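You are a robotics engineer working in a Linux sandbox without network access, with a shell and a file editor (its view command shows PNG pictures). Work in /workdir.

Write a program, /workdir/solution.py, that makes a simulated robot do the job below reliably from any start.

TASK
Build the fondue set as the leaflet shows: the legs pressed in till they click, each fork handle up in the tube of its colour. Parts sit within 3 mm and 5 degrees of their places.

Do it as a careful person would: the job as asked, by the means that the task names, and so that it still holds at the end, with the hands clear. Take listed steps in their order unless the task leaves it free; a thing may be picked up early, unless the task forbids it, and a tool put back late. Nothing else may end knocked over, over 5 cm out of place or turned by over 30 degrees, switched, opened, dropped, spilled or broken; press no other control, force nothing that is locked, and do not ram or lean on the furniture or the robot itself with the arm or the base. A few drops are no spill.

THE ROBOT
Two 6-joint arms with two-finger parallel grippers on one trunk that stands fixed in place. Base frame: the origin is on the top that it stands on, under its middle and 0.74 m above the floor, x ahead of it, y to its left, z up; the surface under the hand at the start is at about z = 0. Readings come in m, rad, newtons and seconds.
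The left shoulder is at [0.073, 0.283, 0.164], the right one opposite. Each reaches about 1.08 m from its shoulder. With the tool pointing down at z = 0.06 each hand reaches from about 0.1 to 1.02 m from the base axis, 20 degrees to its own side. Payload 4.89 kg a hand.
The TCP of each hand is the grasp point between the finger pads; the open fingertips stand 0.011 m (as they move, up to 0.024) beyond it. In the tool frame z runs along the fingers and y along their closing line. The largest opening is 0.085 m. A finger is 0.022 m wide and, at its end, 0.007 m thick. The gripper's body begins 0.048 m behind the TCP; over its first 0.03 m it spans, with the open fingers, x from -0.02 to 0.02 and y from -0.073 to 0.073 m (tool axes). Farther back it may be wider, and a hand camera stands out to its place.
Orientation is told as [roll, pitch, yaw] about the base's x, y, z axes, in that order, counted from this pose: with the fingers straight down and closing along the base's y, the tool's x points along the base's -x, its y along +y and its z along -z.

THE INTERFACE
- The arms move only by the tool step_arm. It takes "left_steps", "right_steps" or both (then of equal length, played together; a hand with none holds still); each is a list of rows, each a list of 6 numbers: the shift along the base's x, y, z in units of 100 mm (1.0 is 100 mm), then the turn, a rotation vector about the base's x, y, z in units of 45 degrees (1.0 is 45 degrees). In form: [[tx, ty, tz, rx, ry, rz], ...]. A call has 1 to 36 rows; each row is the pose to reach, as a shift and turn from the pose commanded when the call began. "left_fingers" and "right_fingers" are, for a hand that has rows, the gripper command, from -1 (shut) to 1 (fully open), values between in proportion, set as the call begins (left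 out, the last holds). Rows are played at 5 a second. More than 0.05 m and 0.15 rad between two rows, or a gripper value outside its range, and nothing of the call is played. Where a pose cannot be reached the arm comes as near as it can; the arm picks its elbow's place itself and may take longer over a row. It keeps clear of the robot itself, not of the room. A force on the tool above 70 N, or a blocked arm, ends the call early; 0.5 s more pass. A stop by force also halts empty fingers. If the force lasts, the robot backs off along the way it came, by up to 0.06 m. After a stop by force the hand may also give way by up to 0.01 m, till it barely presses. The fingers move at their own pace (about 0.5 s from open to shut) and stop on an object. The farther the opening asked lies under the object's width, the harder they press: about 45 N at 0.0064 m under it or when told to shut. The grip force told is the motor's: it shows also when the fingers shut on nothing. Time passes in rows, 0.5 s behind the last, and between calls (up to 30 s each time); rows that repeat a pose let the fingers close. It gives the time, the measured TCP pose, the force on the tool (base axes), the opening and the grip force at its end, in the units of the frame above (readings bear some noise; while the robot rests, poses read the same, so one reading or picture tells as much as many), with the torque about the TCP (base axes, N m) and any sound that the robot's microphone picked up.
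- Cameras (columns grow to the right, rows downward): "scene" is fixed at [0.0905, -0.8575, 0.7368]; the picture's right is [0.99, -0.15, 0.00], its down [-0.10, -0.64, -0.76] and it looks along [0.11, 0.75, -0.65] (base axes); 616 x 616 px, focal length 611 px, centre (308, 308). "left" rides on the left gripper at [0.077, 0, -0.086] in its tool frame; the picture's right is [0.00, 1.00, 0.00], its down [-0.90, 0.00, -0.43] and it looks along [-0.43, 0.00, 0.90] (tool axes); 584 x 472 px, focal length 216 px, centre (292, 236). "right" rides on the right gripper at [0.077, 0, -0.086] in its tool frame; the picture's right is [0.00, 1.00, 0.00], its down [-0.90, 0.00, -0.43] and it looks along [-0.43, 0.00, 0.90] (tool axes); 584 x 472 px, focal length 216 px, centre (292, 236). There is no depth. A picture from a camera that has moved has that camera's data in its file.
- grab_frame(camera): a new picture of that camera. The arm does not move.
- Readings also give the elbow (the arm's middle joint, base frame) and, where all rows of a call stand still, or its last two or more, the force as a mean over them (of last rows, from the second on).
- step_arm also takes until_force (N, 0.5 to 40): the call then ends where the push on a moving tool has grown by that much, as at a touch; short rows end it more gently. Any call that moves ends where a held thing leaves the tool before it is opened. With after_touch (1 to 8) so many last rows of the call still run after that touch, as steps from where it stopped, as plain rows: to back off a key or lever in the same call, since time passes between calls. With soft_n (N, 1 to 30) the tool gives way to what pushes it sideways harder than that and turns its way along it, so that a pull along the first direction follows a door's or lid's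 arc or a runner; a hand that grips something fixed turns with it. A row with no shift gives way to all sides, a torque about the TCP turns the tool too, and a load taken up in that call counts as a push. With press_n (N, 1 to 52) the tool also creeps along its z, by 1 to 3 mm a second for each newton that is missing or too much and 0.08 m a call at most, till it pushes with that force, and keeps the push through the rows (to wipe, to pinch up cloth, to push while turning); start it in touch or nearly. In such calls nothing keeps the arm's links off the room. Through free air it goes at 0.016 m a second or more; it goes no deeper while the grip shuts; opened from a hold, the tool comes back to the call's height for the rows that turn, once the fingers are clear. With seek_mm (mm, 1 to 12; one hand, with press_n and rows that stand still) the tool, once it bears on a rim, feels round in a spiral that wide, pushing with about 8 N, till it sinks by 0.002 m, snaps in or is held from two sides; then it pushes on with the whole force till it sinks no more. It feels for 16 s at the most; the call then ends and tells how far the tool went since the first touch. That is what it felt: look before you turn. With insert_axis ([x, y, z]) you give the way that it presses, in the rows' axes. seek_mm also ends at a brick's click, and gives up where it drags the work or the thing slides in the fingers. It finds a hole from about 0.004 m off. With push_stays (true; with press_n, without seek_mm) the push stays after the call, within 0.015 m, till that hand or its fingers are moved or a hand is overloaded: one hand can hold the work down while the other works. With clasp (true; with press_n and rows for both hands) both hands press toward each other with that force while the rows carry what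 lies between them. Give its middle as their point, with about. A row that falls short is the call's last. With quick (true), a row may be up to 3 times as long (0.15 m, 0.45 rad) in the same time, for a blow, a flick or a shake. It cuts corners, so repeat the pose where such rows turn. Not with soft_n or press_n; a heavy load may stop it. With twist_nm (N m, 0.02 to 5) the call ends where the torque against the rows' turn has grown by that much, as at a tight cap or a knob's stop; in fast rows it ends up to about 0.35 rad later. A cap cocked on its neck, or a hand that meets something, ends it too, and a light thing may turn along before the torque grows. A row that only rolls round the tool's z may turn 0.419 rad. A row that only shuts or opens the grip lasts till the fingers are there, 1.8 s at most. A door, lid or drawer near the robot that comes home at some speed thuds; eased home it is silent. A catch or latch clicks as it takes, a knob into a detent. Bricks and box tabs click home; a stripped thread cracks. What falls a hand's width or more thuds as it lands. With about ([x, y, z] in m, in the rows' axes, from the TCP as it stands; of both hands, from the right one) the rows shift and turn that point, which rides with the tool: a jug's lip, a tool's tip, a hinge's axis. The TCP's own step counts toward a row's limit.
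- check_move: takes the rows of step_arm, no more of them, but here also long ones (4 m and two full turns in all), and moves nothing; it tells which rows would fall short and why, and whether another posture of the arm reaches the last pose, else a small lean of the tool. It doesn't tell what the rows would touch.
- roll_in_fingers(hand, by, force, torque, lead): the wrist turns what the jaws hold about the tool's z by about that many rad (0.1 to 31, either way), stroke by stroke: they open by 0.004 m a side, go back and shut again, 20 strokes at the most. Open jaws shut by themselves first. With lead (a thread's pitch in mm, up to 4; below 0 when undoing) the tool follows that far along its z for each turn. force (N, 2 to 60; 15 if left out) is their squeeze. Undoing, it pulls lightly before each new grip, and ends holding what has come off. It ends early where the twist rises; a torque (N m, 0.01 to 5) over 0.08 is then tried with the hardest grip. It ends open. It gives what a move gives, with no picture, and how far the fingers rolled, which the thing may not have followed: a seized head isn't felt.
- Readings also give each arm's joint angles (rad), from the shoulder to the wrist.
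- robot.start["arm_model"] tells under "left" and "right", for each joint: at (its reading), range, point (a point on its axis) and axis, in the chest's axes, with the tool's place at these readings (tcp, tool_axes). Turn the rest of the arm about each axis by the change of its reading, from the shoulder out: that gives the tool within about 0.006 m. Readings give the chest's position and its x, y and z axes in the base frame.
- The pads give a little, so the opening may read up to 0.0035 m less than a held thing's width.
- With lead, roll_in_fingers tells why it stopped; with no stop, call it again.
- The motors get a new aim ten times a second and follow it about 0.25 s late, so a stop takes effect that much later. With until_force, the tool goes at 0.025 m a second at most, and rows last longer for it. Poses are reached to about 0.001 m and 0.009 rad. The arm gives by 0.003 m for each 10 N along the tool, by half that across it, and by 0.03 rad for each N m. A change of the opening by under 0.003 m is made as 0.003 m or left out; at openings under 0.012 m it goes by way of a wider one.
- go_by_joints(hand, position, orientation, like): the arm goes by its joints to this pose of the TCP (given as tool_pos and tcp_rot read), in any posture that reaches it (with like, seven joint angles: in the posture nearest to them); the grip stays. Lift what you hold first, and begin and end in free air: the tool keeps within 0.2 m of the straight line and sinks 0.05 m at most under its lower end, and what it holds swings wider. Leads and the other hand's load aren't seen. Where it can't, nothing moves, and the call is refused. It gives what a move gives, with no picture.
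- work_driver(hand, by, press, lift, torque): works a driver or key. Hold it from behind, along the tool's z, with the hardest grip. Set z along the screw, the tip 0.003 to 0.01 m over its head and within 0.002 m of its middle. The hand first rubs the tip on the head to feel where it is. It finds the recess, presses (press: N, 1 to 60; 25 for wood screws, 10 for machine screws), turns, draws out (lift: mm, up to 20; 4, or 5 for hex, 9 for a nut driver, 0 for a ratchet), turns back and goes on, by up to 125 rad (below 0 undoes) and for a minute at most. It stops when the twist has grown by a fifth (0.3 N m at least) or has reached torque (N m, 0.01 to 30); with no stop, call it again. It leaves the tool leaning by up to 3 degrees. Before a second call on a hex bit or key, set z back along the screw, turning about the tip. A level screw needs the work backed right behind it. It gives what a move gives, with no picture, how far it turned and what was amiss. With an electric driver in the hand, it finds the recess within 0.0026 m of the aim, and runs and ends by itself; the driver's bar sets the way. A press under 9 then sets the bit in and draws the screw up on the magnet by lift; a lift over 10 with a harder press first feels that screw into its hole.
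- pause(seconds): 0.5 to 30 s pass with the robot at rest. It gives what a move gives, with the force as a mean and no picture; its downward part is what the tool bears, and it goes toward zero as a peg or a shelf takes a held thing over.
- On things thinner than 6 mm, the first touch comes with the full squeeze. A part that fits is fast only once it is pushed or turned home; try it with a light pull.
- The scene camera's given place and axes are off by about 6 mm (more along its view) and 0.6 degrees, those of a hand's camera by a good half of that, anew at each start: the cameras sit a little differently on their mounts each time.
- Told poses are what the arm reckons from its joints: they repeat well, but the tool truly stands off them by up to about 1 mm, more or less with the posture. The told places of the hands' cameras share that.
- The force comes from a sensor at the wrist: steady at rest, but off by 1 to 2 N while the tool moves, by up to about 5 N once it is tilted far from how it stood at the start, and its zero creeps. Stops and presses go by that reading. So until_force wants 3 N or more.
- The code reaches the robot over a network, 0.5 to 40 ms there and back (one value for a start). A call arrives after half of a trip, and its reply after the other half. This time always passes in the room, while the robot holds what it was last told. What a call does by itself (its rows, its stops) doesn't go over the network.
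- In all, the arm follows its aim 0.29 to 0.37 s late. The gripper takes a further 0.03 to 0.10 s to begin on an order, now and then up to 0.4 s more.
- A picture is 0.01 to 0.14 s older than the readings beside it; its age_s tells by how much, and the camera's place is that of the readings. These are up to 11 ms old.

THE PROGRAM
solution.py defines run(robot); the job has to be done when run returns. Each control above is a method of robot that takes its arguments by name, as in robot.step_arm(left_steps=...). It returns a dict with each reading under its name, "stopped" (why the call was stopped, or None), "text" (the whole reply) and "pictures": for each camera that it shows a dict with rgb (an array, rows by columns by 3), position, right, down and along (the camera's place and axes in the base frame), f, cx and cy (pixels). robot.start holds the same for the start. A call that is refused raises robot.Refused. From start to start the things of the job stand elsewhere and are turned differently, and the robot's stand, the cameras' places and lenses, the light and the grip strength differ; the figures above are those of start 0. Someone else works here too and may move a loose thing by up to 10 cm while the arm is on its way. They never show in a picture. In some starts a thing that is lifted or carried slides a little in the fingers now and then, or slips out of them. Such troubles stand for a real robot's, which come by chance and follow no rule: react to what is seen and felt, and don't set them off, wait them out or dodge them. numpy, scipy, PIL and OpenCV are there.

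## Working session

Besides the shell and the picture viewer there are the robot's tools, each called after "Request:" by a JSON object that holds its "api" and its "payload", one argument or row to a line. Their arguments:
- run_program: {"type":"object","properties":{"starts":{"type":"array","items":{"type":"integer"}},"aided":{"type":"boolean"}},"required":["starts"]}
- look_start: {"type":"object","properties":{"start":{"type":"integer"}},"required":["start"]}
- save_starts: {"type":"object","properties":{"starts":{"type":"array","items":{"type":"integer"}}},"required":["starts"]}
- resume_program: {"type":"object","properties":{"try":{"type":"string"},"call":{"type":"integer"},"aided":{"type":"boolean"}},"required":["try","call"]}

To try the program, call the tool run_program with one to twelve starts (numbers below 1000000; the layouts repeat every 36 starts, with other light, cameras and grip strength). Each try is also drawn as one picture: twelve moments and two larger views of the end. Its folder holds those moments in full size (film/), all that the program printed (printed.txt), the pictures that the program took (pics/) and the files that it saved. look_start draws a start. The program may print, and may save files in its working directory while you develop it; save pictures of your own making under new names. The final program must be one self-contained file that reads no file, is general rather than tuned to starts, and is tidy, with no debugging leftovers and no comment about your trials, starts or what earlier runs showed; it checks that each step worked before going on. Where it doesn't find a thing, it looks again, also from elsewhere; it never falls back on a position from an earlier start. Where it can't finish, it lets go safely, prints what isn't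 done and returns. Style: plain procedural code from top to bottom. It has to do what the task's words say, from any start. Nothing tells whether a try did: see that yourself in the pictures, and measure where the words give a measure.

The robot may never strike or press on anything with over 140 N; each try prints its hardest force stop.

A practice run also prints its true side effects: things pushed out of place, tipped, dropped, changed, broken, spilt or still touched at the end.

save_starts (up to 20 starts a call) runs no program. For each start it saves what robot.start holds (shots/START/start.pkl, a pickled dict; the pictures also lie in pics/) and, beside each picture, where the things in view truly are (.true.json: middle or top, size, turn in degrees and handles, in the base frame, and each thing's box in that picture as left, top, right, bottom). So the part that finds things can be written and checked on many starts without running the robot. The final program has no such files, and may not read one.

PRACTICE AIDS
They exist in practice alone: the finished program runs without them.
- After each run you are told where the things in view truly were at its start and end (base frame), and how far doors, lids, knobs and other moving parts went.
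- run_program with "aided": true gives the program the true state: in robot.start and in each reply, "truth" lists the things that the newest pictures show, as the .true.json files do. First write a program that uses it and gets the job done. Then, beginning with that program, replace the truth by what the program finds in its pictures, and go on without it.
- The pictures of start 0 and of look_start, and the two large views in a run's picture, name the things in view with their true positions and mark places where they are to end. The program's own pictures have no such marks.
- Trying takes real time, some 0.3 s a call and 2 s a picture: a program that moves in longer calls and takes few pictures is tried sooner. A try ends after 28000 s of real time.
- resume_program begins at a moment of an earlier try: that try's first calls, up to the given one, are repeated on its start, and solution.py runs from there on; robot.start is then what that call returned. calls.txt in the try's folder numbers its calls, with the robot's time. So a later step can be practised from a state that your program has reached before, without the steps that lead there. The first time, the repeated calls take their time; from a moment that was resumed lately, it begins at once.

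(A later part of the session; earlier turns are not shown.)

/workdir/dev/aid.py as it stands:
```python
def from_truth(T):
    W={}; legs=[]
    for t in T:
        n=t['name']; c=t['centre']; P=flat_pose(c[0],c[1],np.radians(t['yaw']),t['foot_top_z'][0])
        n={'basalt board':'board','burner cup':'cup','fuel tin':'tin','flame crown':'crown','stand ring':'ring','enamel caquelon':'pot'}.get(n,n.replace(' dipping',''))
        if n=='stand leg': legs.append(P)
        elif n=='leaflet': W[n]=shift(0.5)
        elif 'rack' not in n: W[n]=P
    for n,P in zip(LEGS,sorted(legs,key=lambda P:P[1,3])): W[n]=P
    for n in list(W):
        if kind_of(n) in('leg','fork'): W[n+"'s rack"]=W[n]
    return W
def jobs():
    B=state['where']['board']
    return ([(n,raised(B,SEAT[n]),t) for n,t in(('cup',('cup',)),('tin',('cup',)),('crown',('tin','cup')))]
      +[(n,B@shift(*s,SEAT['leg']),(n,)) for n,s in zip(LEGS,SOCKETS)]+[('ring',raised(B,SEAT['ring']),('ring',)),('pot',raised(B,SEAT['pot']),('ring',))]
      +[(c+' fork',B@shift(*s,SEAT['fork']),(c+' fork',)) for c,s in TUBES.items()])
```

```bash
cd /workdir; cat dev/src/60_grasp.py dev/src/70_survey.py dev/src/80_work.py dev/src/90_run.py
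```

```text
# ---------------------------------------------------------------- choosing a grasp

# For each kind: the width between the pads, the opening on the way in, the height of the fingertips over the
# part's underside, the level distance of the grasp from its axis, and the lifts at pick-up and over its place.
GRIP = {"cup": (0.056, 0.070, 0.0115, 0.0, 0.08, 0.075), "tin": (0.047, 0.064, 0.023, 0.0, 0.08, 0.07),
        "crown": (0.056, 0.070, 0.003, 0.0, 0.08, 0.06), "leg": (0.014, 0.034, 0.058, 0.0, 0.07, 0.06),
        "ring": (0.021, 0.040, 0.0015, 0.066, 0.10, 0.04), "pot": (0.005, 0.030, 0.040, 0.0648, 0.09, 0.04),
        "fork": (0.013, 0.034, 0.150, 0.0, 0.07, 0.075)}
TOUCHING = {"tin": ("cup",), "crown": ("tin", "cup"), "pot": ("ring",)}
TILTS = np.radians([0, 12, -12, 24, -24, 36, -36])


def tool_on(kind, yaw, tilt):
    """The tool's pose in the frame of an upright part that it grips, heading this way and tilted about its closing line."""
    width, _, tips, offset = GRIP[kind][:4]
    height = tips + fingertip_reach(width) * np.cos(tilt)
    if kind not in ("leg", "fork", "pot"):
        height += 0.011 * abs(np.sin(tilt))
    return turn("z", yaw) @ shift(0, offset, height) @ turn("y", tilt) @ DOWNWARD


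def grasps_on(kind):
    """All the grasps worth trying on an upright part, each with a cost."""
    grasps = []
    for tilt in TILTS:
        if abs(tilt) > 0.45 and kind in ("crown", "ring") or abs(tilt) > 0.3 and kind == "ring":
            continue
        for yaw in np.radians(np.arange(0, 360, 15)):
            if kind == "pot" and abs(np.cos(yaw)) < 0.45:
                continue
            grasp = tool_on(kind, yaw, tilt)
            if kind in ("ring", "pot"):
                grasps.append((shift(*(-2 * grasp[:2, 3])) @ grasp, 6 * abs(tilt)))
            grasps.append((grasp, 6 * abs(tilt)))
    return grasps


def same_looking(kind):
    """The turns about its axis that leave a part as it was."""
    count = {"ring": 3, "pot": 2}.get(kind, 24)
    return [turn("z", 2 * np.pi * k / count) for k in range(count)]


def pose_costs(hand, poses, lift, gap, load, touching):
    """How awkward it is to come down to each of these tool poses; infinite where it can't be done."""
    low, high = free_swing(hand)
    cost = np.zeros(len(poses))
    for height in (0.0, lift):
        postures = postures_of(hand, raised(poses, height))
        room, among_things = clearance(hand, postures, gap, load, touching)
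        cost += 40 * np.maximum(0.025 - room, 0) + 60 * np.maximum(0.012 - among_things, 0)
        cost += 0.1 * np.nan_to_num(postures[:, 5]) ** 2 / 2 + 4 * np.maximum(np.nan_to_num(postures[:, 1]) - 0.65, 0)
        cost[(room < 0) | (among_things < 0) | ~((postures[:, 0] > low) & (postures[:, 0] < high))] = np.inf
    return cost


def best_release(hand, name, in_tool, target):
    """The tool poses that put a held part at the target, as (cost, pose), the best first."""
    kind = kind_of(name)
    poses = np.array([target @ alike @ inverse(in_tool) for alike in same_looking(kind)])
    costs = pose_costs(hand, poses, GRIP[kind][5], GRIP[kind][1], (name, in_tool), TOUCHING.get(kind, ()) + (name,))
    return [(costs[k], poses[k]) for k in np.argsort(costs) if np.isfinite(costs[k])]


def choose_grasp(name, target):
    """The hand, the grasp (in the part's frame) and the trip with which the part can be taken to the target."""
    kind, where = kind_of(name), state["where"][name]
    width, opening, _, _, lift, over = GRIP[kind]
    grasps, touching = grasps_on(kind), TOUCHING.get(kind, ()) + (name,)
    shortlist = []
    for hand in HANDS:
        costs = pose_costs(hand, np.array([where @ grasp for grasp, _ in grasps]), lift, opening, None, touching)
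        costs += [extra for _, extra in grasps]
        options, releases = [], {}
        for k in np.argsort(costs)[:np.isfinite(costs).sum()]:
            if len(options) > 8 and costs[k] > min(option[0] for option in options):
                break
            grasp = grasps[k][0]
            key = k if kind in ("ring", "pot") else round(grasp[2, 0], 3)
            if key not in releases:
                releases[key] = best_release(hand, name, inverse(grasp), target)
            options += [(costs[k] + cost, hand, grasp, pose) for cost, pose in releases[key][:1]]
        shortlist += sorted(options, key=lambda option: option[0])[:12:2]
    for _, hand, grasp, release in sorted(shortlist, key=lambda option: option[0]):
        pick = where @ grasp
        trip = plan_trip(hand, [([raised(pick, lift), pick], FULL_GAP, None),
                                ([raised(release, over), release], width, (name, inverse(grasp)))])
        if trip is not None:
            return hand, grasp, trip
    return None


# ---------------------------------------------------------------- looking round

def vantage(hand, swing, reach, height, sixth):
    low, high = free_swing(hand)
    swing = np.clip(swing, min(low + 0.03, posture_now(hand)[0]), max(high - 0.03, posture_now(hand)[0]))
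    return skeleton(hand, [swing, reach, height, 0, np.pi / 2, sixth])["poses"]


def look_round(hand, swing, reach, heights):
    """Up to three views from one spot, with the wrist turned between them."""
    views = []
    for sixth, height in zip(np.sign(posture_now(hand)[5] + 1e-9) * np.array([2.0, 0.0, -2.0]), heights):
        if travel(hand, vantage(hand, swing, reach, height, sixth), FULL_GAP):
            views.append(look(hand))
    return views


def draw_back():
    """Raises both hands, with the arms drawn in."""
    for hand in HANDS:
        now = posture_now(hand)
        travel(hand, vantage(hand, np.clip(now[0], -0.8, 0.7), 0.3, 0.36, now[5]), FULL_GAP)


def survey():
    """Looks for the board and the loose parts, from more spots while some are missing; gives the names of those."""
    views, missing = [], ["board"]
    draw_back()
    for swing, reach, height in ((None, 0.3, 0.36), (None, 0.45, 0.33), (0.6, 0.28, 0.28), (-0.5, 0.28, 0.28)):
        for hand in HANDS:
            views += look_round(hand, posture_now(hand)[0] if swing is None else swing, reach, [height] * 3)
        missing = find_things(views) if views else missing
        if not missing:
            break
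    return missing


def calibrate(hand):
    """Learns how the camera sits on the hand, from views of the board; tells whether that worked."""
    board = state["where"]["board"]
    swing, reach = postures_of(hand, board @ DOWNWARD)[0, :2]
    for rise in (0.0, 0.08):
        views = look_round(hand, swing, np.clip(reach, 0.24, 0.7), np.array([0.13, 0.2, 0.13]) + rise)
        if len(views) >= 2:
            pose = fit(views, OUTLINES["board"], board, [0.005, 0.005, 0, 0, 0, 0.03], reaches=(10, 8, 6, 4, 3, 2, 1.5, 1.5), mount_slack=0.003)
            if rating(views, "board", pose, np.zeros((1, 3))) > 0.4:
                set_board(pose)
                return True
            state["mount"][hand] = np.eye(4)
    return False


# ---------------------------------------------------------------- taking a part and putting it in its place

# The height over its seat at which a part is still clear of what takes it.
ENTRY = {"cup": 0.012, "tin": 0.024, "crown": 0.016, "leg": 0.024, "ring": 0.014, "pot": 0.016, "fork": 0.060}
WEIGHT = {"leg": 1.3, "fork": 0.6}
LEG_SHOULDER = 0.088
DOWN = [0, 0, -1]


def place_of(name):
    """A part's place in the board's frame."""
    kind = kind_of(name)
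    spot = SOCKETS[LEGS.index(name)] if kind == "leg" else TUBES[name.split()[0]] if kind == "fork" else (0, 0)
    return shift(*spot, SEAT[kind])


def target_of(name):
    """Where to put a part; tin and crown go halfway toward the part that takes them."""
    holder = state["placed"].get({"tin": "cup", "crown": "tin"}.get(name), np.eye(4))
    return state["where"]["board"] @ shift(*holder[:2, 3] / 2) @ place_of(name)


def upright(pose):
    """The pose of a leaning part once it is set upright about its foot."""
    return flat_pose(*apply(pose, [0, 0, 0.012])[:2], yaw_of(pose), pose[2, 3])


def holding(name, hand):
    return 0.5 < gap_of(hand) / GRIP[kind_of(name)][0] < 1.0 + 0.005 / GRIP[kind_of(name)][0]


def rise(hand, height, **options):
    return straight(hand, raised(state["aim"][hand], height), **options)


def let_go(name, hand):
    set_fingers(hand, GRIP[kind_of(name)][1])
    state["held"] = ()
    rise(hand, 0.07, step=0.02, rest=1)


def lose(name, hand):
    """Opens the hand, takes it up and notes that the part has to be looked for."""
    let_go(name, hand)
    state["unsure"] = True


def fetch(name, hand, grasp):
    """Takes the part that the hand is above; gives its pose in the tool frame, or None if it isn't in the hand."""
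    kind, where = kind_of(name), state["where"]
    _, opening, _, _, lift, _ = GRIP[kind]
    planned, pose = where[name], locate(name, look(hand), where[name])
    if pose is None:
        state["unsure"] = True
        return None
    where[name] = pose
    if abs(wrapped(yaw_of(pose) - yaw_of(planned))) > 0.15:
        return None
    pick = upright(pose) @ grasp
    straight(hand, raised(pick, lift - 0.01), gap=opening)
    arrived = straight(hand, pick, step=0.005, rest=2, until_force=8)
    seen = locate(name, look(hand), pose)
    if not arrived or seen is None or apart(upright(seen), upright(pose)) > 0.004:
        lose(name, hand)
        return None
    unloaded = force_on(hand)[2]
    set_fingers(hand, 0.0)
    pose = locate(name, look(hand), seen, 0.006) if holding(name, hand) else None
    if pose is None:
        lose(name, hand)
        return None
    in_tool, state["held"] = inverse(tool_pose(hand)) @ pose, (name,)
    pick = upright(pose) @ inverse(in_tool)
    if kind in WEIGHT:
        straight(hand, pick, step=0.002, rest=1)
        free = straight(hand, raised(pick, 0.03), step=0.004, rest=5, until_force=6)
        if holding(name, hand) and (not free or unloaded - force_on(hand)[2] > WEIGHT[kind] + 0.8):
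            straight(hand, pick, step=0.004, until_force=6)
            if not free and kind == "leg" and apart(pose, target_of(name)) < 0.003:
                state["placed"][name] = place_of(name)
            let_go(name, hand)
            return None
    if not holding(name, hand) or not straight(hand, raised(pick, lift), step=0.015) and not holding(name, hand):
        lose(name, hand)
        return None
    return in_tool


def carry(name, hand, in_tool, target):
    """Takes the held part to above the target; gives how it is turned against the target, or None."""
    for _, release in best_release(hand, name, in_tool, target)[:12:3]:
        if holding(name, hand) and travel(hand, [raised(release, GRIP[kind_of(name)][5]), release], load=(name, in_tool)):
            return inverse(target) @ release @ in_tool
    return None


def lower(name, hand, release):
    """Lowers the held part onto its seat, feeling round if it lands on a rim; tells whether it got there."""
    straight(hand, raised(release, -0.008), step=0.002, until_force=5)
    if holding(name, hand) and tool_pose(hand)[2, 3] > release[2, 3] + 0.0045:
        play(hand, [state["aim"][hand]] * 2, press_n=8, seek_mm=4, insert_axis=DOWN)
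        straight(hand, raised(state["aim"][hand], 0.002))
        straight(hand, shift(*state["aim"][hand][:2, 3] - release[:2, 3], -0.008) @ release, step=0.002, until_force=5)
    return tool_pose(hand)[2, 3] < release[2, 3] + 0.0045


def put(name, hand, in_tool):
    """Brings the held part onto its seat and keeps hold of it; tells whether that worked."""
    kind = kind_of(name)
    for _ in range(3):
        spin = carry(name, hand, in_tool, target_of(name))
        if spin is None:
            break
        for _ in range(2):
            view, tool = look(hand), tool_pose(hand)
            in_tool = held_pose(name, view, tool, in_tool)
            in_place = locate_board(view, (name, tool @ in_tool))
            release = target_of(name) @ spin @ inverse(in_tool)
            if not in_place or not straight(hand, raised(release, ENTRY[kind]), step=0.005, rest=1, until_force=6):
                break
        else:
            if lower(name, hand, release):
                return True
        if not holding(name, hand):
            break
        rise(hand, max(raised(release, GRIP[kind][5])[2, 3] - state["aim"][hand][2, 3], 0.01), step=0.01)
        if not in_place:
            score, board = find_board([without_parts(look(hand), (name, tool_pose(hand) @ in_tool))])
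            if score < LEAST_RATING:
                break
            set_board(board)
    origin = upright(state["where"][name])
    spin = carry(name, hand, in_tool, origin)
    if spin is not None:
        lower(name, hand, origin @ spin @ inverse(in_tool))
    elif holding(name, hand):
        rise(hand, -0.3, step=0.01, until_force=5)
    lose(name, hand)
    return False


def press_home(name, hand, clicks):
    """Presses a leg into its socket with the fingertips on its shoulder; tells whether it clicked."""
    if state["clicks"] == clicks:
        set_fingers(hand, 0.024)
        tool = state["aim"][hand].copy()
        slant = SIZE["leg"][0] * np.tan(np.pi - lean_of(tool))
        tool[:3, 3] = apply(target_of(name), [0, 0, LEG_SHOULDER + 0.004 + slant]) - fingertip_reach(0.005) * tool[:3, 2]
        straight(hand, tool, step=0.015)
        set_fingers(hand, 0.0)
        rise(hand, -0.01, step=0.002, until_force=6)
    for force in (20, 35, 50):
        if state["clicks"] == clicks:
            play(hand, [state["aim"][hand]] * 3, press_n=force, insert_axis=DOWN)
    rise(hand, 0.0001)
    return state["clicks"] > clicks


def check_place(name, hand):
    """Looks whether the part that was let go stands in its place."""
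    view, where = look(hand), state["where"]
    pose = locate(name, view, where[name]) if locate_board(view, (name, where[name])) else None
    if pose is None:
        state["unsure"] = True
        return False
    where[name], middle = pose, shift(z=SIZE[kind_of(name)][1] / 2)
    on_board, place = inverse(where["board"]) @ pose, place_of(name)
    askew = abs(wrapped(yaw_of(on_board), PERIOD[name])) if name in PERIOD else 0.0
    return apart(on_board @ middle, place @ middle) < 0.0025 and askew < 0.06


def install(name, hand, grasp):
    """One attempt at a part, with the hand above it."""
    in_tool, clicks = fetch(name, hand, grasp), state["clicks"]
    if in_tool is None or not put(name, hand, in_tool):
        return
    state["where"][name] = target_of(name)
    clicked = kind_of(name) == "leg" and press_home(name, hand, clicks)
    let_go(name, hand)
    if clicked or kind_of(name) != "leg" and check_place(name, hand):
        state["placed"][name] = inverse(state["where"]["board"]) @ state["where"][name]


# ---------------------------------------------------------------- the job

STAGES = (("cup",), ("tin",), ("crown",), LEGS, ("ring",), ("pot",), FORKS)


def start_up(robot):
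    state.clear()
    state.update(robot=robot, reading=robot.start, where={}, placed={}, held=(), clicks=0, unsure=False,
                 base={hand: np.array(robot.start["arm_model"][hand]["point"][0]) * [1, 1, 0] for hand in HANDS},
                 mount={hand: np.eye(4) for hand in HANDS})
    state["aim"] = {hand: tool_pose(hand) for hand in HANDS}


def still_to_do(names):
    """The parts that aren't in place; those that will stand in a shoulder's way come last."""
    def room(name):
        return min(apart(target_of(name), shift(*base)) for base in state["base"].values())
    return sorted((name for name in names if name not in state["placed"]), key=room, reverse=True)


def do_stage(names, missing):
    """Puts these parts in place, in any order; gives the parts that the last survey missed."""
    for _ in range(4 + 3 * len(names)):
        if not still_to_do(names):
            break
        if state["unsure"]:
            state["unsure"], missing = False, survey()
        for name in still_to_do(names):
            choice = None if name in missing else choose_grasp(name, target_of(name))
            if choice:
                hand, grasp, trip = choice
                if take_trip(hand, trip, FULL_GAP):
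                    install(name, hand, grasp)
                break
        else:
            state["unsure"] = True
    return missing


def build():
    missing = survey()
    for hand in HANDS:
        if "board" not in missing and not calibrate(hand):
            missing = survey()
            if "board" not in missing:
                calibrate(hand)
    if "board" in missing:
        return
    for names in STAGES:
        missing = do_stage(names, missing)
        if still_to_do(names):
            return


def run(robot):
    start_up(robot)
    build()
    draw_back()
    left_over = [name for names in STAGES for name in names if name not in state["placed"]]
    print("Not done, these parts are not in place: " + ", ".join(left_over) if left_over else "The fondue set is built.")
```

```bash
cd /workdir; cat dev/debug.py dev/vt.py dev/n.sh dev/sim.py; cat /tmp/t8.py
```

```text
# ======== development wrapper (not part of the final program)
import pickle, time as _time, sys as _sys, traceback as _tb
_LOG=[]; _OUT=open('notes.txt','w')
def dbg(*a): print(*a,file=_OUT,flush=True)
def _caller(skip=('look','play','straight','follow','set_fingers','take_trip','travel','<genexpr>','<listcomp>','w','step_arm','grab_frame','_caller')):
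    f=_sys._getframe(1)
    while f and f.f_code.co_name in skip: f=f.f_back
    return f"{f.f_code.co_name}:{f.f_lineno}"
def _fmt(x):
    if isinstance(x,np.ndarray) and x.shape==(4,4):
        return '<%.1f %.1f %.1f y%.1f l%.1f>'%(*x[:3,3]*1000,np.degrees(yaw_of(x)),np.degrees(lean_of(x)))
    if isinstance(x,np.ndarray): return str(np.round(x,3).tolist()) if x.size<8 else 'arr'
    if isinstance(x,dict): return 'v%s'%x['id'] if 'id' in x else '{'+', '.join(f'{k}:{_fmt(v)}' for k,v in x.items())+'}'
    if isinstance(x,(list,tuple)): return '['+' '.join(_fmt(v) for v in x[:12])+']'
    if isinstance(x,(float,np.floating)): return '%.4g'%x
    return str(x)
class _Proxy:
    def __init__(s,r): s.r=r; s.start=r.start; s.Refused=r.Refused; s.n=0
    def __getattr__(s,k): return getattr(s.r,k)
    def step_arm(s,**k):
        r=s.r.step_arm(**k); s.n+=1; h='left' if 'left_steps' in k else 'right'
        extra=[l[:60] if 'as much as was asked' in l else l for l in r['text'].split('\n') if not l.startswith(('time','left_','right_','chest','left joints','right joints'))]
        o={a:b for a,b in k.items() if 'steps' not in a and a!='insert_axis'}
        dbg(f"   #{s.n} {_caller()} {h[0]} t={r['time']} p={r[h+'_tool_pos']} F={r[h+'_contact_force']} g={r[h+'_finger_gap']}",_fmt(o) if o else '',extra or '')
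        return r
    def grab_frame(s,camera):
        r=s.r.grab_frame(camera=camera); s.n+=1; p=dict(r['pictures'][camera]); f=f"v{len(_LOG):03d}.png"
        cv2.imwrite(f,p.pop('rgb')[:,:,::-1])
        _LOG.append(dict(file=f,tag=_caller()+' '+str(state.get('doing','')),hand=camera,pic=p,tool=tool_pose(camera),gap=gap_of(camera),truth=r.get('truth',[]),call=s.n,
                         q={h:posture_now(h) for h in HANDS},base=state['base'],mount=dict(state['mount']),where=dict(state['where']),held=state.get('held')))
        pickle.dump(_LOG,open('log.pkl','wb'))
        return r
_look=look
def look(hand):
    v=_look(hand); v['id']=len(_LOG)-1; return v
def _truth_near(P,name):
    k=kind_of(name); word={'pot':'caquelon'}.get(k,k)
    C=[t for t in (_LOG[-1]['truth'] if _LOG else []) if t['name'].endswith(word)]
    if not C: return ''
    c=apply(P,[0,0,SIZE[k][1]/2 if k in SIZE else .0357]); t=min(C,key=lambda t:np.linalg.norm(t['centre']-c))
    e=(c-t['centre'])*1000; per={'ring':120,'pot':180,'board':360}.get(k)
    return 'ERR %.1f %.1f %.1f'%tuple(e)+(' yaw %.1f'%wrapped(np.degrees(yaw_of(P))-t['yaw'],per) if per else '')+f" tilt {t['tilt']}"
def _trace(name):
    f=globals().get(name)
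    if f is None: return
    def w(*a,**k):
        if name in _OPEN: dbg('>>>',name,_fmt(a))
        if name in ('install','fetch'): state['doing']=a[0]
        t0=_time.process_time(); r=f(*a,**k); dt=_time.process_time()-t0
        P=[x for x in (r if isinstance(r,tuple) else (r,)) if isinstance(x,np.ndarray) and x.shape==(4,4)]
        N=[x for x in a if isinstance(x,str) and x not in HANDS]
        dbg('<<<' if name in _OPEN else ' ',name,'' if name in _OPEN else _fmt(a),'->',_fmt(r),_truth_near(P[0],N[0]) if P and N and name in _ERR else '','(%.1fs)'%dt if dt>1 else '')
        return r
    globals()[name]=w
_OPEN=('install','fetch','put','survey','calibrate','press_home','check_place')
_ERR=()
for _n in _OPEN+_ERR+('find_things','lower'): _trace(_n)
_hp=held_pose
def held_pose(name,view,tool,in_tool):
    r=_hp(name,view,tool,in_tool); o=full_outline(name)
    dbg('  held_pose',name,_fmt(view),'score %.2f -> %.2f'%(score_of(view,o,tool@in_tool),score_of(view,o,tool@r)),'' if r is in_tool else 'SLID '+_fmt(((tool@r)[:3,3]-(tool@in_tool)[:3,3])*1000),_fmt(tool@r),_truth_near(tool@r,name)); return r
_lb=locate_board
def locate_board(view,load=None):
    r=_lb(view,load); B=state['where']['board']; a=agreement(without_parts(view,load),OUTLINES['board'],B)
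    dbg('  board',_fmt(view),r,'score %.2f share %.2f'%(a[0][0],a[1][0]),_truth_near(B,'board')); return r
_lo=locate
def locate(name,view,*a):
    P=_lo(name,view,*a)
    dbg('  locate',name,_fmt(view),None if P is None else 'score %.2f '%score_of(view,full_outline(name,in_rack(name)),P)+_fmt(P)+' '+_truth_near(P,name)); return P
_fp=find_part
def find_part(name,*a):
    r=_fp(name,*a); dbg('  find',name,_fmt(r)); return r
_fb=find_board
def find_board(*a):
    r=_fb(*a); dbg('  find board',_fmt(r)); return r
_run=run
def run(robot):
    try: _run(_Proxy(robot))
    except Exception: dbg(_tb.format_exc()); raise
    finally: dbg('cpu',_time.process_time(),_fmt(state.get('where')))
import glob,pickle,sys,time,os
src=''.join(open(f).read() for f in sorted(glob.glob('/workdir/dev/src/[1-6]*.py')))
exec(src); exec(open('/workdir/dev/aid.py').read())
np.set_printoptions(precision=2,suppress=True,linewidth=200)
def load(run):
    L=pickle.load(open(run+'/log.pkl','rb'))
    for e in L: e['run']=run
    state['base']={'left':np.array([.06,.42,0]),'right':np.array([.06,-.42,0])}
    if 'base' in L[0]: state['base']=L[0]['base']; return L
    for e in L[:2]: state['base'][e['hand']]=state['base'][e['hand']]+(e['tool']-skeleton(e['hand'],e['q'][e['hand']])['poses'][0])[:3,3]*[1,1,0]
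    return L
def view_of(e):
    p=dict(e['pic']); p['rgb']=cv2.imread(e['run']+'/'+e['file'])[:,:,::-1]; v=make_view(e['hand'],p,e['tool'],e['gap'],e['q']); v['rgb']=p['rgb']; return v
RUNS=sorted(glob.glob('/workdir/runs/00[56]_*'))
def calibrate_run(run,force=False):
    f=run+'/mount.pkl'
    if os.path.exists(f) and not force: state['mount']=pickle.load(open(f,'rb')); return
    L=load(run); state['mount']={h:np.eye(4) for h in HANDS}; B=from_truth(L[0]['truth']+L[1]['truth']+L[4]['truth'])['board']
    for h in HANDS:
        V=[view_of(e) for e in L if e['tag']=='calib' and e['hand']==h]
        if not V: continue
        P=fit(V,OUTLINES['board'],B,[.005,.005,0,0,0,.03],reaches=(8,6,4,3,2,1.5,1.5),mount_slack=.003)
        m=state['mount'][h]
        print(run[-8:],h,len(V),'board',(P-B)[:2,3]*1000,round(np.degrees(wrapped(yaw_of(P)-yaw_of(B))),2),'mount',m[:3,3]*1000,np.degrees(Rotation.from_matrix(m[:3,:3]).as_rotvec()),np.array([agreement(v,OUTLINES['board'],P)[0][0] for v in V]))
    pickle.dump(state['mount'],open(f,'wb'))
def overlay(v,items,box=None,z=3,mask=False):
    im=np.ascontiguousarray(v['rgb'][:,:,::-1]).copy()
    if mask: im[~v['free']]=im[~v['free']]//2+np.array([0,70,0],np.uint8)
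    im=cv2.resize(im,None,fx=z,fy=z,interpolation=cv2.INTER_CUBIC); pts=[]
    for o,P in items:
        _,_,px,_,sh=project(v,o,P); pts+=list(px[:,sh].T)
        for q in px[:,sh].T: cv2.circle(im,tuple(int(x) for x in np.round((q+.5)*z-.5)),1,(255,0,255),-1)
    if box:
        c=(np.min(pts,0)+np.max(pts,0))/2*z if pts else np.array([292,236])*z
        return cv2.getRectSubPix(im,box,(float(c[0]),float(c[1])))
    return im
def sheet(T,cols):
    T=list(T)
    while len(T)%cols: T.append(T[0]*0)
    cv2.imwrite('/tmp/f.jpg',np.vstack([np.hstack(T[i:i+cols]) for i in range(0,len(T),cols)]),[1,90])
def stats(items,groups,reach=2.5):
    """items: (view,pose,mount); groups: name->rows"""
    for n,rows in groups.items():
        rows=rows.astype(np.float32); E=[];J=[];A=[];N=0
        for v,P,m in items:
            state['mount']=m
            pts,nr,er,st=edge_errors(v,rows,P,reach); sh=project(v,rows,P)[4].sum(); N+=sh
            loc=nr@(inverse(P)@camera_of(v))[:3,:3].T
            if len(er): E+=list(er); J+=list(np.c_[np.linalg.norm(loc[:,:2],axis=1),loc[:,2]]/1000)
            if sh>3: A.append(agreement(v,rows,P)[0][0])
        E=np.array(E);J=np.array(J)
        if len(E)>5:
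            r=least_squares(lambda x:np.r_[E-J@x,.3*x[1]],[0,0],loss='cauchy',f_scale=.4)
            print(f"{n:20s} n={N:5d} fnd={len(E)/N:.2f} bias={np.median(E):5.2f}px dr={r.x[0]:5.2f} dz={r.x[1]:5.2f} mad={np.median(abs(r.fun)):.2f} agree={np.mean(A):.2f} p10={np.percentile(A,10):.2f}")
def true_pose(e,name,near=None):
    W=from_truth(e['truth']); k=kind_of(name)
    C=[P for n,P in W.items() if n==name or k=='leg' and kind_of(n)=='leg']
    return min(C,key=lambda P:apart(P,e['tool'])) if C else None
def triples(kind):
    for r in RUNS:
        calibrate_run(r); L=load(r)
        for i,e in enumerate(L[:-3]):
            if e['tag'].startswith('pick') and kind_of(e['tag'])==kind and L[i+1]['tag'].startswith('at') and L[i+2]['tag'].startswith('lifted') and not (r.endswith('start1') and i>53):
                n=e['tag'][5:]; P=true_pose(L[i+1],n)
                if P is not None: yield n,P,L[i:i+5]
#!/bin/sh
# n.sh RUN START from to : notes, compact
sed -n "${3:-1},${4:-9999}p" /workdir/runs/$(printf %03d $1)_start$2/notes.txt | grep -v "look_round\|draw_back\|  find [^b]\|>>> fetch\|>>> put\|<<< install" | sed 's/{[a-z]*_fingers:[-0-9.]*}//; s/{until_force:[0-9]*}//; s/ (left hand)//; s/ (right hand)//; s/: the force on the tool changed //; s/ tilt 0$//; s/^ *//; s/, / /g' | cut -c1-${W:-170}
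"""offline planning check with true layouts"""
import sys,glob,pickle,time
sys.path.insert(0,'/workdir/dev')
from layouts import truth
for f in sorted(glob.glob('/workdir/dev/src/[0-8]*.py')): exec(compile(open(f).read(),f,'exec'))
exec(open('/workdir/dev/aid.py').read())
def setup(s):
    d=pickle.load(open(f'/workdir/shots/{s}/start.pkl','rb'))
    state.clear(); state.update(base={h:np.array(d['arm_model'][h]['point'][0])*[1,1,0] for h in HANDS},reading=d,held=())
    state['aim']={h:raised(tool_pose(h),0.05) for h in HANDS}
    state['where']=from_truth(truth(s))
def goto(hand,poses,gap,load=None,t=None):
    t=t or plan_trip(hand,[(poses,gap,load)])
    if t is None: return '!'
    if t[0] is not None: state['aim'][OTHER[hand]]=skeleton(OTHER[hand],t[0][-1])['poses'][0]
    state['aim'][hand]=poses[0]; return '' if t[0] is None else 'p'
if __name__=='__main__':
  for s in [int(a) for a in sys.argv[1:]] or range(20):
    setup(s); W=state['where']; out=[]; t0=time.time()
    for name,target,touch in jobs():
        if name not in W: continue
        k=kind_of(name); c=choose_grasp(name,target,touch)
        if c is None: out.append(name.split()[0].upper()+'!!!'); W[name]=target; continue
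        h,g,t=c; pick=W[name]@g
        a=goto(h,[raised(pick,GRIP[k][4]),pick],FULL_GAP,t=t)
        state['held']=(name,)
        rel=best_release(h,name,inverse(g),target,touch)
        b=goto(h,[raised(rel[0][1],GRIP[k][5]),rel[0][1]],GRIP[k][0],(name,inverse(g))) if rel else '?'
        state['held']=(); W[name]=target
        tl=round(np.degrees(np.arcsin(g[2,0])))
        out.append(f"{name[:3]}:{h[0]}{tl or ''}{a}{b}")
    print(s,' '.join(out),round(time.time()-t0,1),flush=True)
exec(open('/workdir/dev/vt.py').read())
_fp=find_part; _fb=find_board; R={}
def find_part(n,v,t): r=_fp(n,v,t); R[n]=r; return r
def find_board(v): r=_fb(v); R['board']=r; return r
for r in sys.argv[1:]:
    L=load(r)[:6]; state['mount']={h:np.eye(4) for h in HANDS}; V=[view_of(e) for e in L]; state['where']={}; state['placed']={}; R.clear()
    W=from_truth({(t['name'],tuple(np.round(t['centre'],2))):t for e in L for t in e['truth']}.values()); t0=time.time()
    miss=find_things(V); out=[]
    for n,(s,P) in R.items():
        Ts=[Q for m,Q in W.items() if m==n or kind_of(m)==kind_of(n)=='leg']
        if P is None or not Ts: out.append(f'{n[:3]} ?'); continue
        Q=min(Ts,key=lambda Q:apart(P,Q)); d=apart(P,Q)*1000
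        out.append(f"{n[:3]} {s:.2f}/{d:.0f}"+('/%.0f°'%np.degrees(wrapped(yaw_of(P)-yaw_of(Q),PERIOD[n])) if n in PERIOD else '')+('!!!' if d>9 else ''))
    print(r[-2:],miss,' '.join(out),round(time.time()-t0,1),flush=True)
```

```bash
cd /workdir; wc -l runs/009_start*/notes.txt; grep -n ">>> install" runs/009_start36/notes.txt | cut -c1-90; cat dev/aid.py dev/show.py dev/crops.py dev/layouts.py | head -120
```

```text
  1165 runs/009_start36/notes.txt
   316 runs/009_start40/notes.txt
  1481 total
43:>>> install [cup left <0.0 0.0 33.1 y30.0 l168.0>]
85:>>> install [cup left <0.0 0.0 33.1 y30.0 l168.0>]
114:>>> install [tin left <0.0 0.0 44.4 y30.0 l180.0>]
143:>>> install [crown left <0.0 0.0 22.8 y105.0 l180.0>]
172:>>> install [first leg left <0.0 0.0 82.2 y120.0 l180.0>]
212:>>> install [second leg right <0.0 0.0 82.2 y-120.0 l180.0>]
249:>>> install [third leg right <0.0 0.0 82.2 y-105.0 l180.0>]
288:>>> install [ring left <-57.2 -33.0 25.5 y120.0 l180.0>]
319:>>> install [pot right <56.1 32.4 64.1 y120.0 l180.0>]
349:>>> install [green fork left <0.0 0.0 174.2 y-150.0 l180.0>]
464:>>> install [yellow fork left <0.0 0.0 174.2 y-165.0 l180.0>]
497:>>> install [yellow fork right <0.0 0.0 174.2 y-75.0 l180.0>]
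513:>>> install [yellow fork right <0.0 0.0 174.2 y-75.0 l180.0>]
540:>>> install [green fork left <0.0 0.0 174.2 y-150.0 l180.0>]
562:>>> install [green fork left <0.0 0.0 174.2 y-150.0 l180.0>]
584:>>> install [green fork left <0.0 0.0 174.2 y-150.0 l180.0>]
642:>>> install [red fork left <0.0 0.0 174.2 y-165.0 l180.0>]
705:>>> install [yellow fork right <0.0 0.0 174.2 y-165.0 l180.0>]
769:>>> install [yellow fork right <0.0 0.0 174.2 y-165.0 l180.0>]
833:>>> install [yellow fork right <0.0 0.0 174.2 y-165.0 l180.0>]
897:>>> install [yellow fork right <0.0 0.0 174.2 y-165.0 l180.0>]
961:>>> install [yellow fork right <0.0 0.0 174.2 y-165.0 l180.0>]
1025:>>> install [yellow fork right <0.0 0.0 174.2 y-165.0 l180.0>]
1089:>>> install [yellow fork right <0.0 0.0 174.2 y-165.0 l180.0>]
1153:>>> install [yellow fork right <0.0 0.0 174.2 y-165.0 l180.0>]
def from_truth(T):
    W={}; legs=[]
    for t in T:
        n=t['name']; c=t['centre']; P=flat_pose(c[0],c[1],np.radians(t['yaw']),t['foot_top_z'][0])
        n={'basalt board':'board','burner cup':'cup','fuel tin':'tin','flame crown':'crown','stand ring':'ring','enamel caquelon':'pot'}.get(n,n.replace(' dipping',''))
        if n=='stand leg': legs.append(P)
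        elif n=='leaflet': W[n]=shift(0.5)
        elif 'rack' not in n: W[n]=P
    for n,P in zip(LEGS,sorted(legs,key=lambda P:P[1,3])): W[n]=P
    for n in list(W):
        if kind_of(n) in('leg','fork'): W[n+"'s rack"]=W[n]
    return W
def jobs():
    B=state['where']['board']
    return ([(n,raised(B,SEAT[n]),t) for n,t in(('cup',('cup',)),('tin',('cup',)),('crown',('tin','cup')))]
      +[(n,B@shift(*s,SEAT['leg']),(n,)) for n,s in zip(LEGS,SOCKETS)]+[('ring',raised(B,SEAT['ring']),('ring',)),('pot',raised(B,SEAT['pot']),('ring',))]
      +[(c+' fork',B@shift(*s,SEAT['fork']),(c+' fork',)) for c,s in TUBES.items()])
import sys,pickle,cv2,numpy as np,glob
a=sys.argv[1].split(':')
run=glob.glob(f'/workdir/runs/{int(a[0]):03d}_*'+(f'start{a[1]}' if len(a)>1 else ''))[0]; L=pickle.load(open(run+'/log.pkl','rb'))
if len(sys.argv)==2: print([f"{i}:{e['tag']}" for i,e in enumerate(L)]); sys.exit()
T=[]
for a in sys.argv[2:]:
    for i,e in enumerate(L):
        if a==str(i) or not a.isdigit() and a in e['tag']:
            im=cv2.imread(run+'/'+e['file'])[:400]; cv2.putText(im,f"{i} {e['tag']}",(4,16),0,.55,(255,0,255),2); T.append(im)
while len(T)%3 and len(T)>3: T.append(T[0]*0)
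cv2.imwrite('/tmp/f.jpg',np.vstack([np.hstack(T[i:i+3]) for i in range(0,len(T),3)]))
import sys,pickle,cv2,numpy as np,glob
# crops.py cols x0 x1 y0 y1 zoom run:start:tag ...
cols,x0,x1,y0,y1=map(int,sys.argv[1:6]); z=float(sys.argv[6]); T=[]
for a in sys.argv[7:]:
    r,s,tag=a.split(':')
    for run in sorted(glob.glob(f'/workdir/runs/{int(r):03d}_start{s}')):
        L=pickle.load(open(run+'/log.pkl','rb'))
        for i,e in enumerate(L):
            if tag==str(i) or not tag.isdigit() and tag in e['tag']:
                im=cv2.resize(cv2.imread(run+'/'+e['file'])[y0:y1,x0:x1],None,fx=z,fy=z,interpolation=cv2.INTER_CUBIC); cv2.putText(im,f"{run.split('start')[-1]}:{i} {e['tag']}",(4,16),0,.5,(255,0,255),1); T.append(im)
while len(T)%cols and len(T)>cols: T.append(T[0]*0)
cv2.imwrite('/tmp/f.jpg',np.vstack([np.hstack(T[i:i+cols]) for i in range(0,len(T),cols)]),[1,90])
import json,pickle,glob,os
import numpy as np, cv2
def truth(s):
    T={}
    for f in glob.glob(f'/workdir/shots/{s}/pics/*.true.json'):
        for t in json.load(open(f))['things']:
            T[(t['name'],tuple(t['centre']))]=t
    return list(T.values())
if __name__=='__main__':
  S=sorted(int(x) for x in os.listdir('/workdir/shots'))
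  tiles=[]
  for s in S:
    im=np.full((270,440,3),255,np.uint8)
    P=lambda x,y:(int(220-y*280),int(245-x*280))
    d=pickle.load(open(f'/workdir/shots/{s}/start.pkl','rb'))
    for h in('left','right'):
        b=d['arm_model'][h]['point'][0]
        cv2.circle(im,P(b[0],b[1]),int(.075*280),(200,160,100),-1)
        p=d[h+'_tool_pos']; cv2.drawMarker(im,P(p[0],p[1]),(255,0,255))
    cv2.circle(im,P(0,0),12,(100,100,100),-1)
    for t in truth(s):
        c=t['centre'];z=t['size'];a=np.radians(t['yaw'])
        R=np.array([[np.cos(a),-np.sin(a)],[np.sin(a),np.cos(a)]])
        col={'enamel caquelon':(0,80,255),'flame crown':(0,180,220),'fuel tin':(160,160,0),'burner cup':(150,150,150)}.get(t['name'],(0,0,0))
        if t['name'] in('stand ring','flame crown','fuel tin','burner cup'):
            cv2.circle(im,P(*c[:2]),int(min(z[0],.125)/2*280),col,2);continue
        q=[P(*(np.array(c[:2])+R@np.array([i*z[0]/2,j*z[1]/2]))) for i,j in((1,1),(1,-1),(-1,-1),(-1,1))]
        cv2.polylines(im,[np.array(q)],True,col,1)
        if 'board' in t['name']: cv2.line(im,P(*c[:2]),P(*(np.array(c[:2])+R@[.1,0])),(0,0,255))
    cv2.putText(im,str(s),(5,20),0,.7,(0,0,0),2); cv2.rectangle(im,(0,0),(439,269),(0,0,0))
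    tiles.append(im)
    print(s,d['arm_model']['left']['point'][0],d['arm_model']['right']['point'][0],d['chest position'],d['left_joint angles'],d['right_joint angles'],d['left_tcp_rot'],d['right_tcp_rot'],[t['foot_top_z'][0] for t in truth(s) if 'board' in t['name']])
  while len(tiles)%4: tiles.append(tiles[0]*0)
  cv2.imwrite('/tmp/lay.png',np.vstack([np.hstack(tiles[i:i+4]) for i in range(0,len(tiles),4)]))
```

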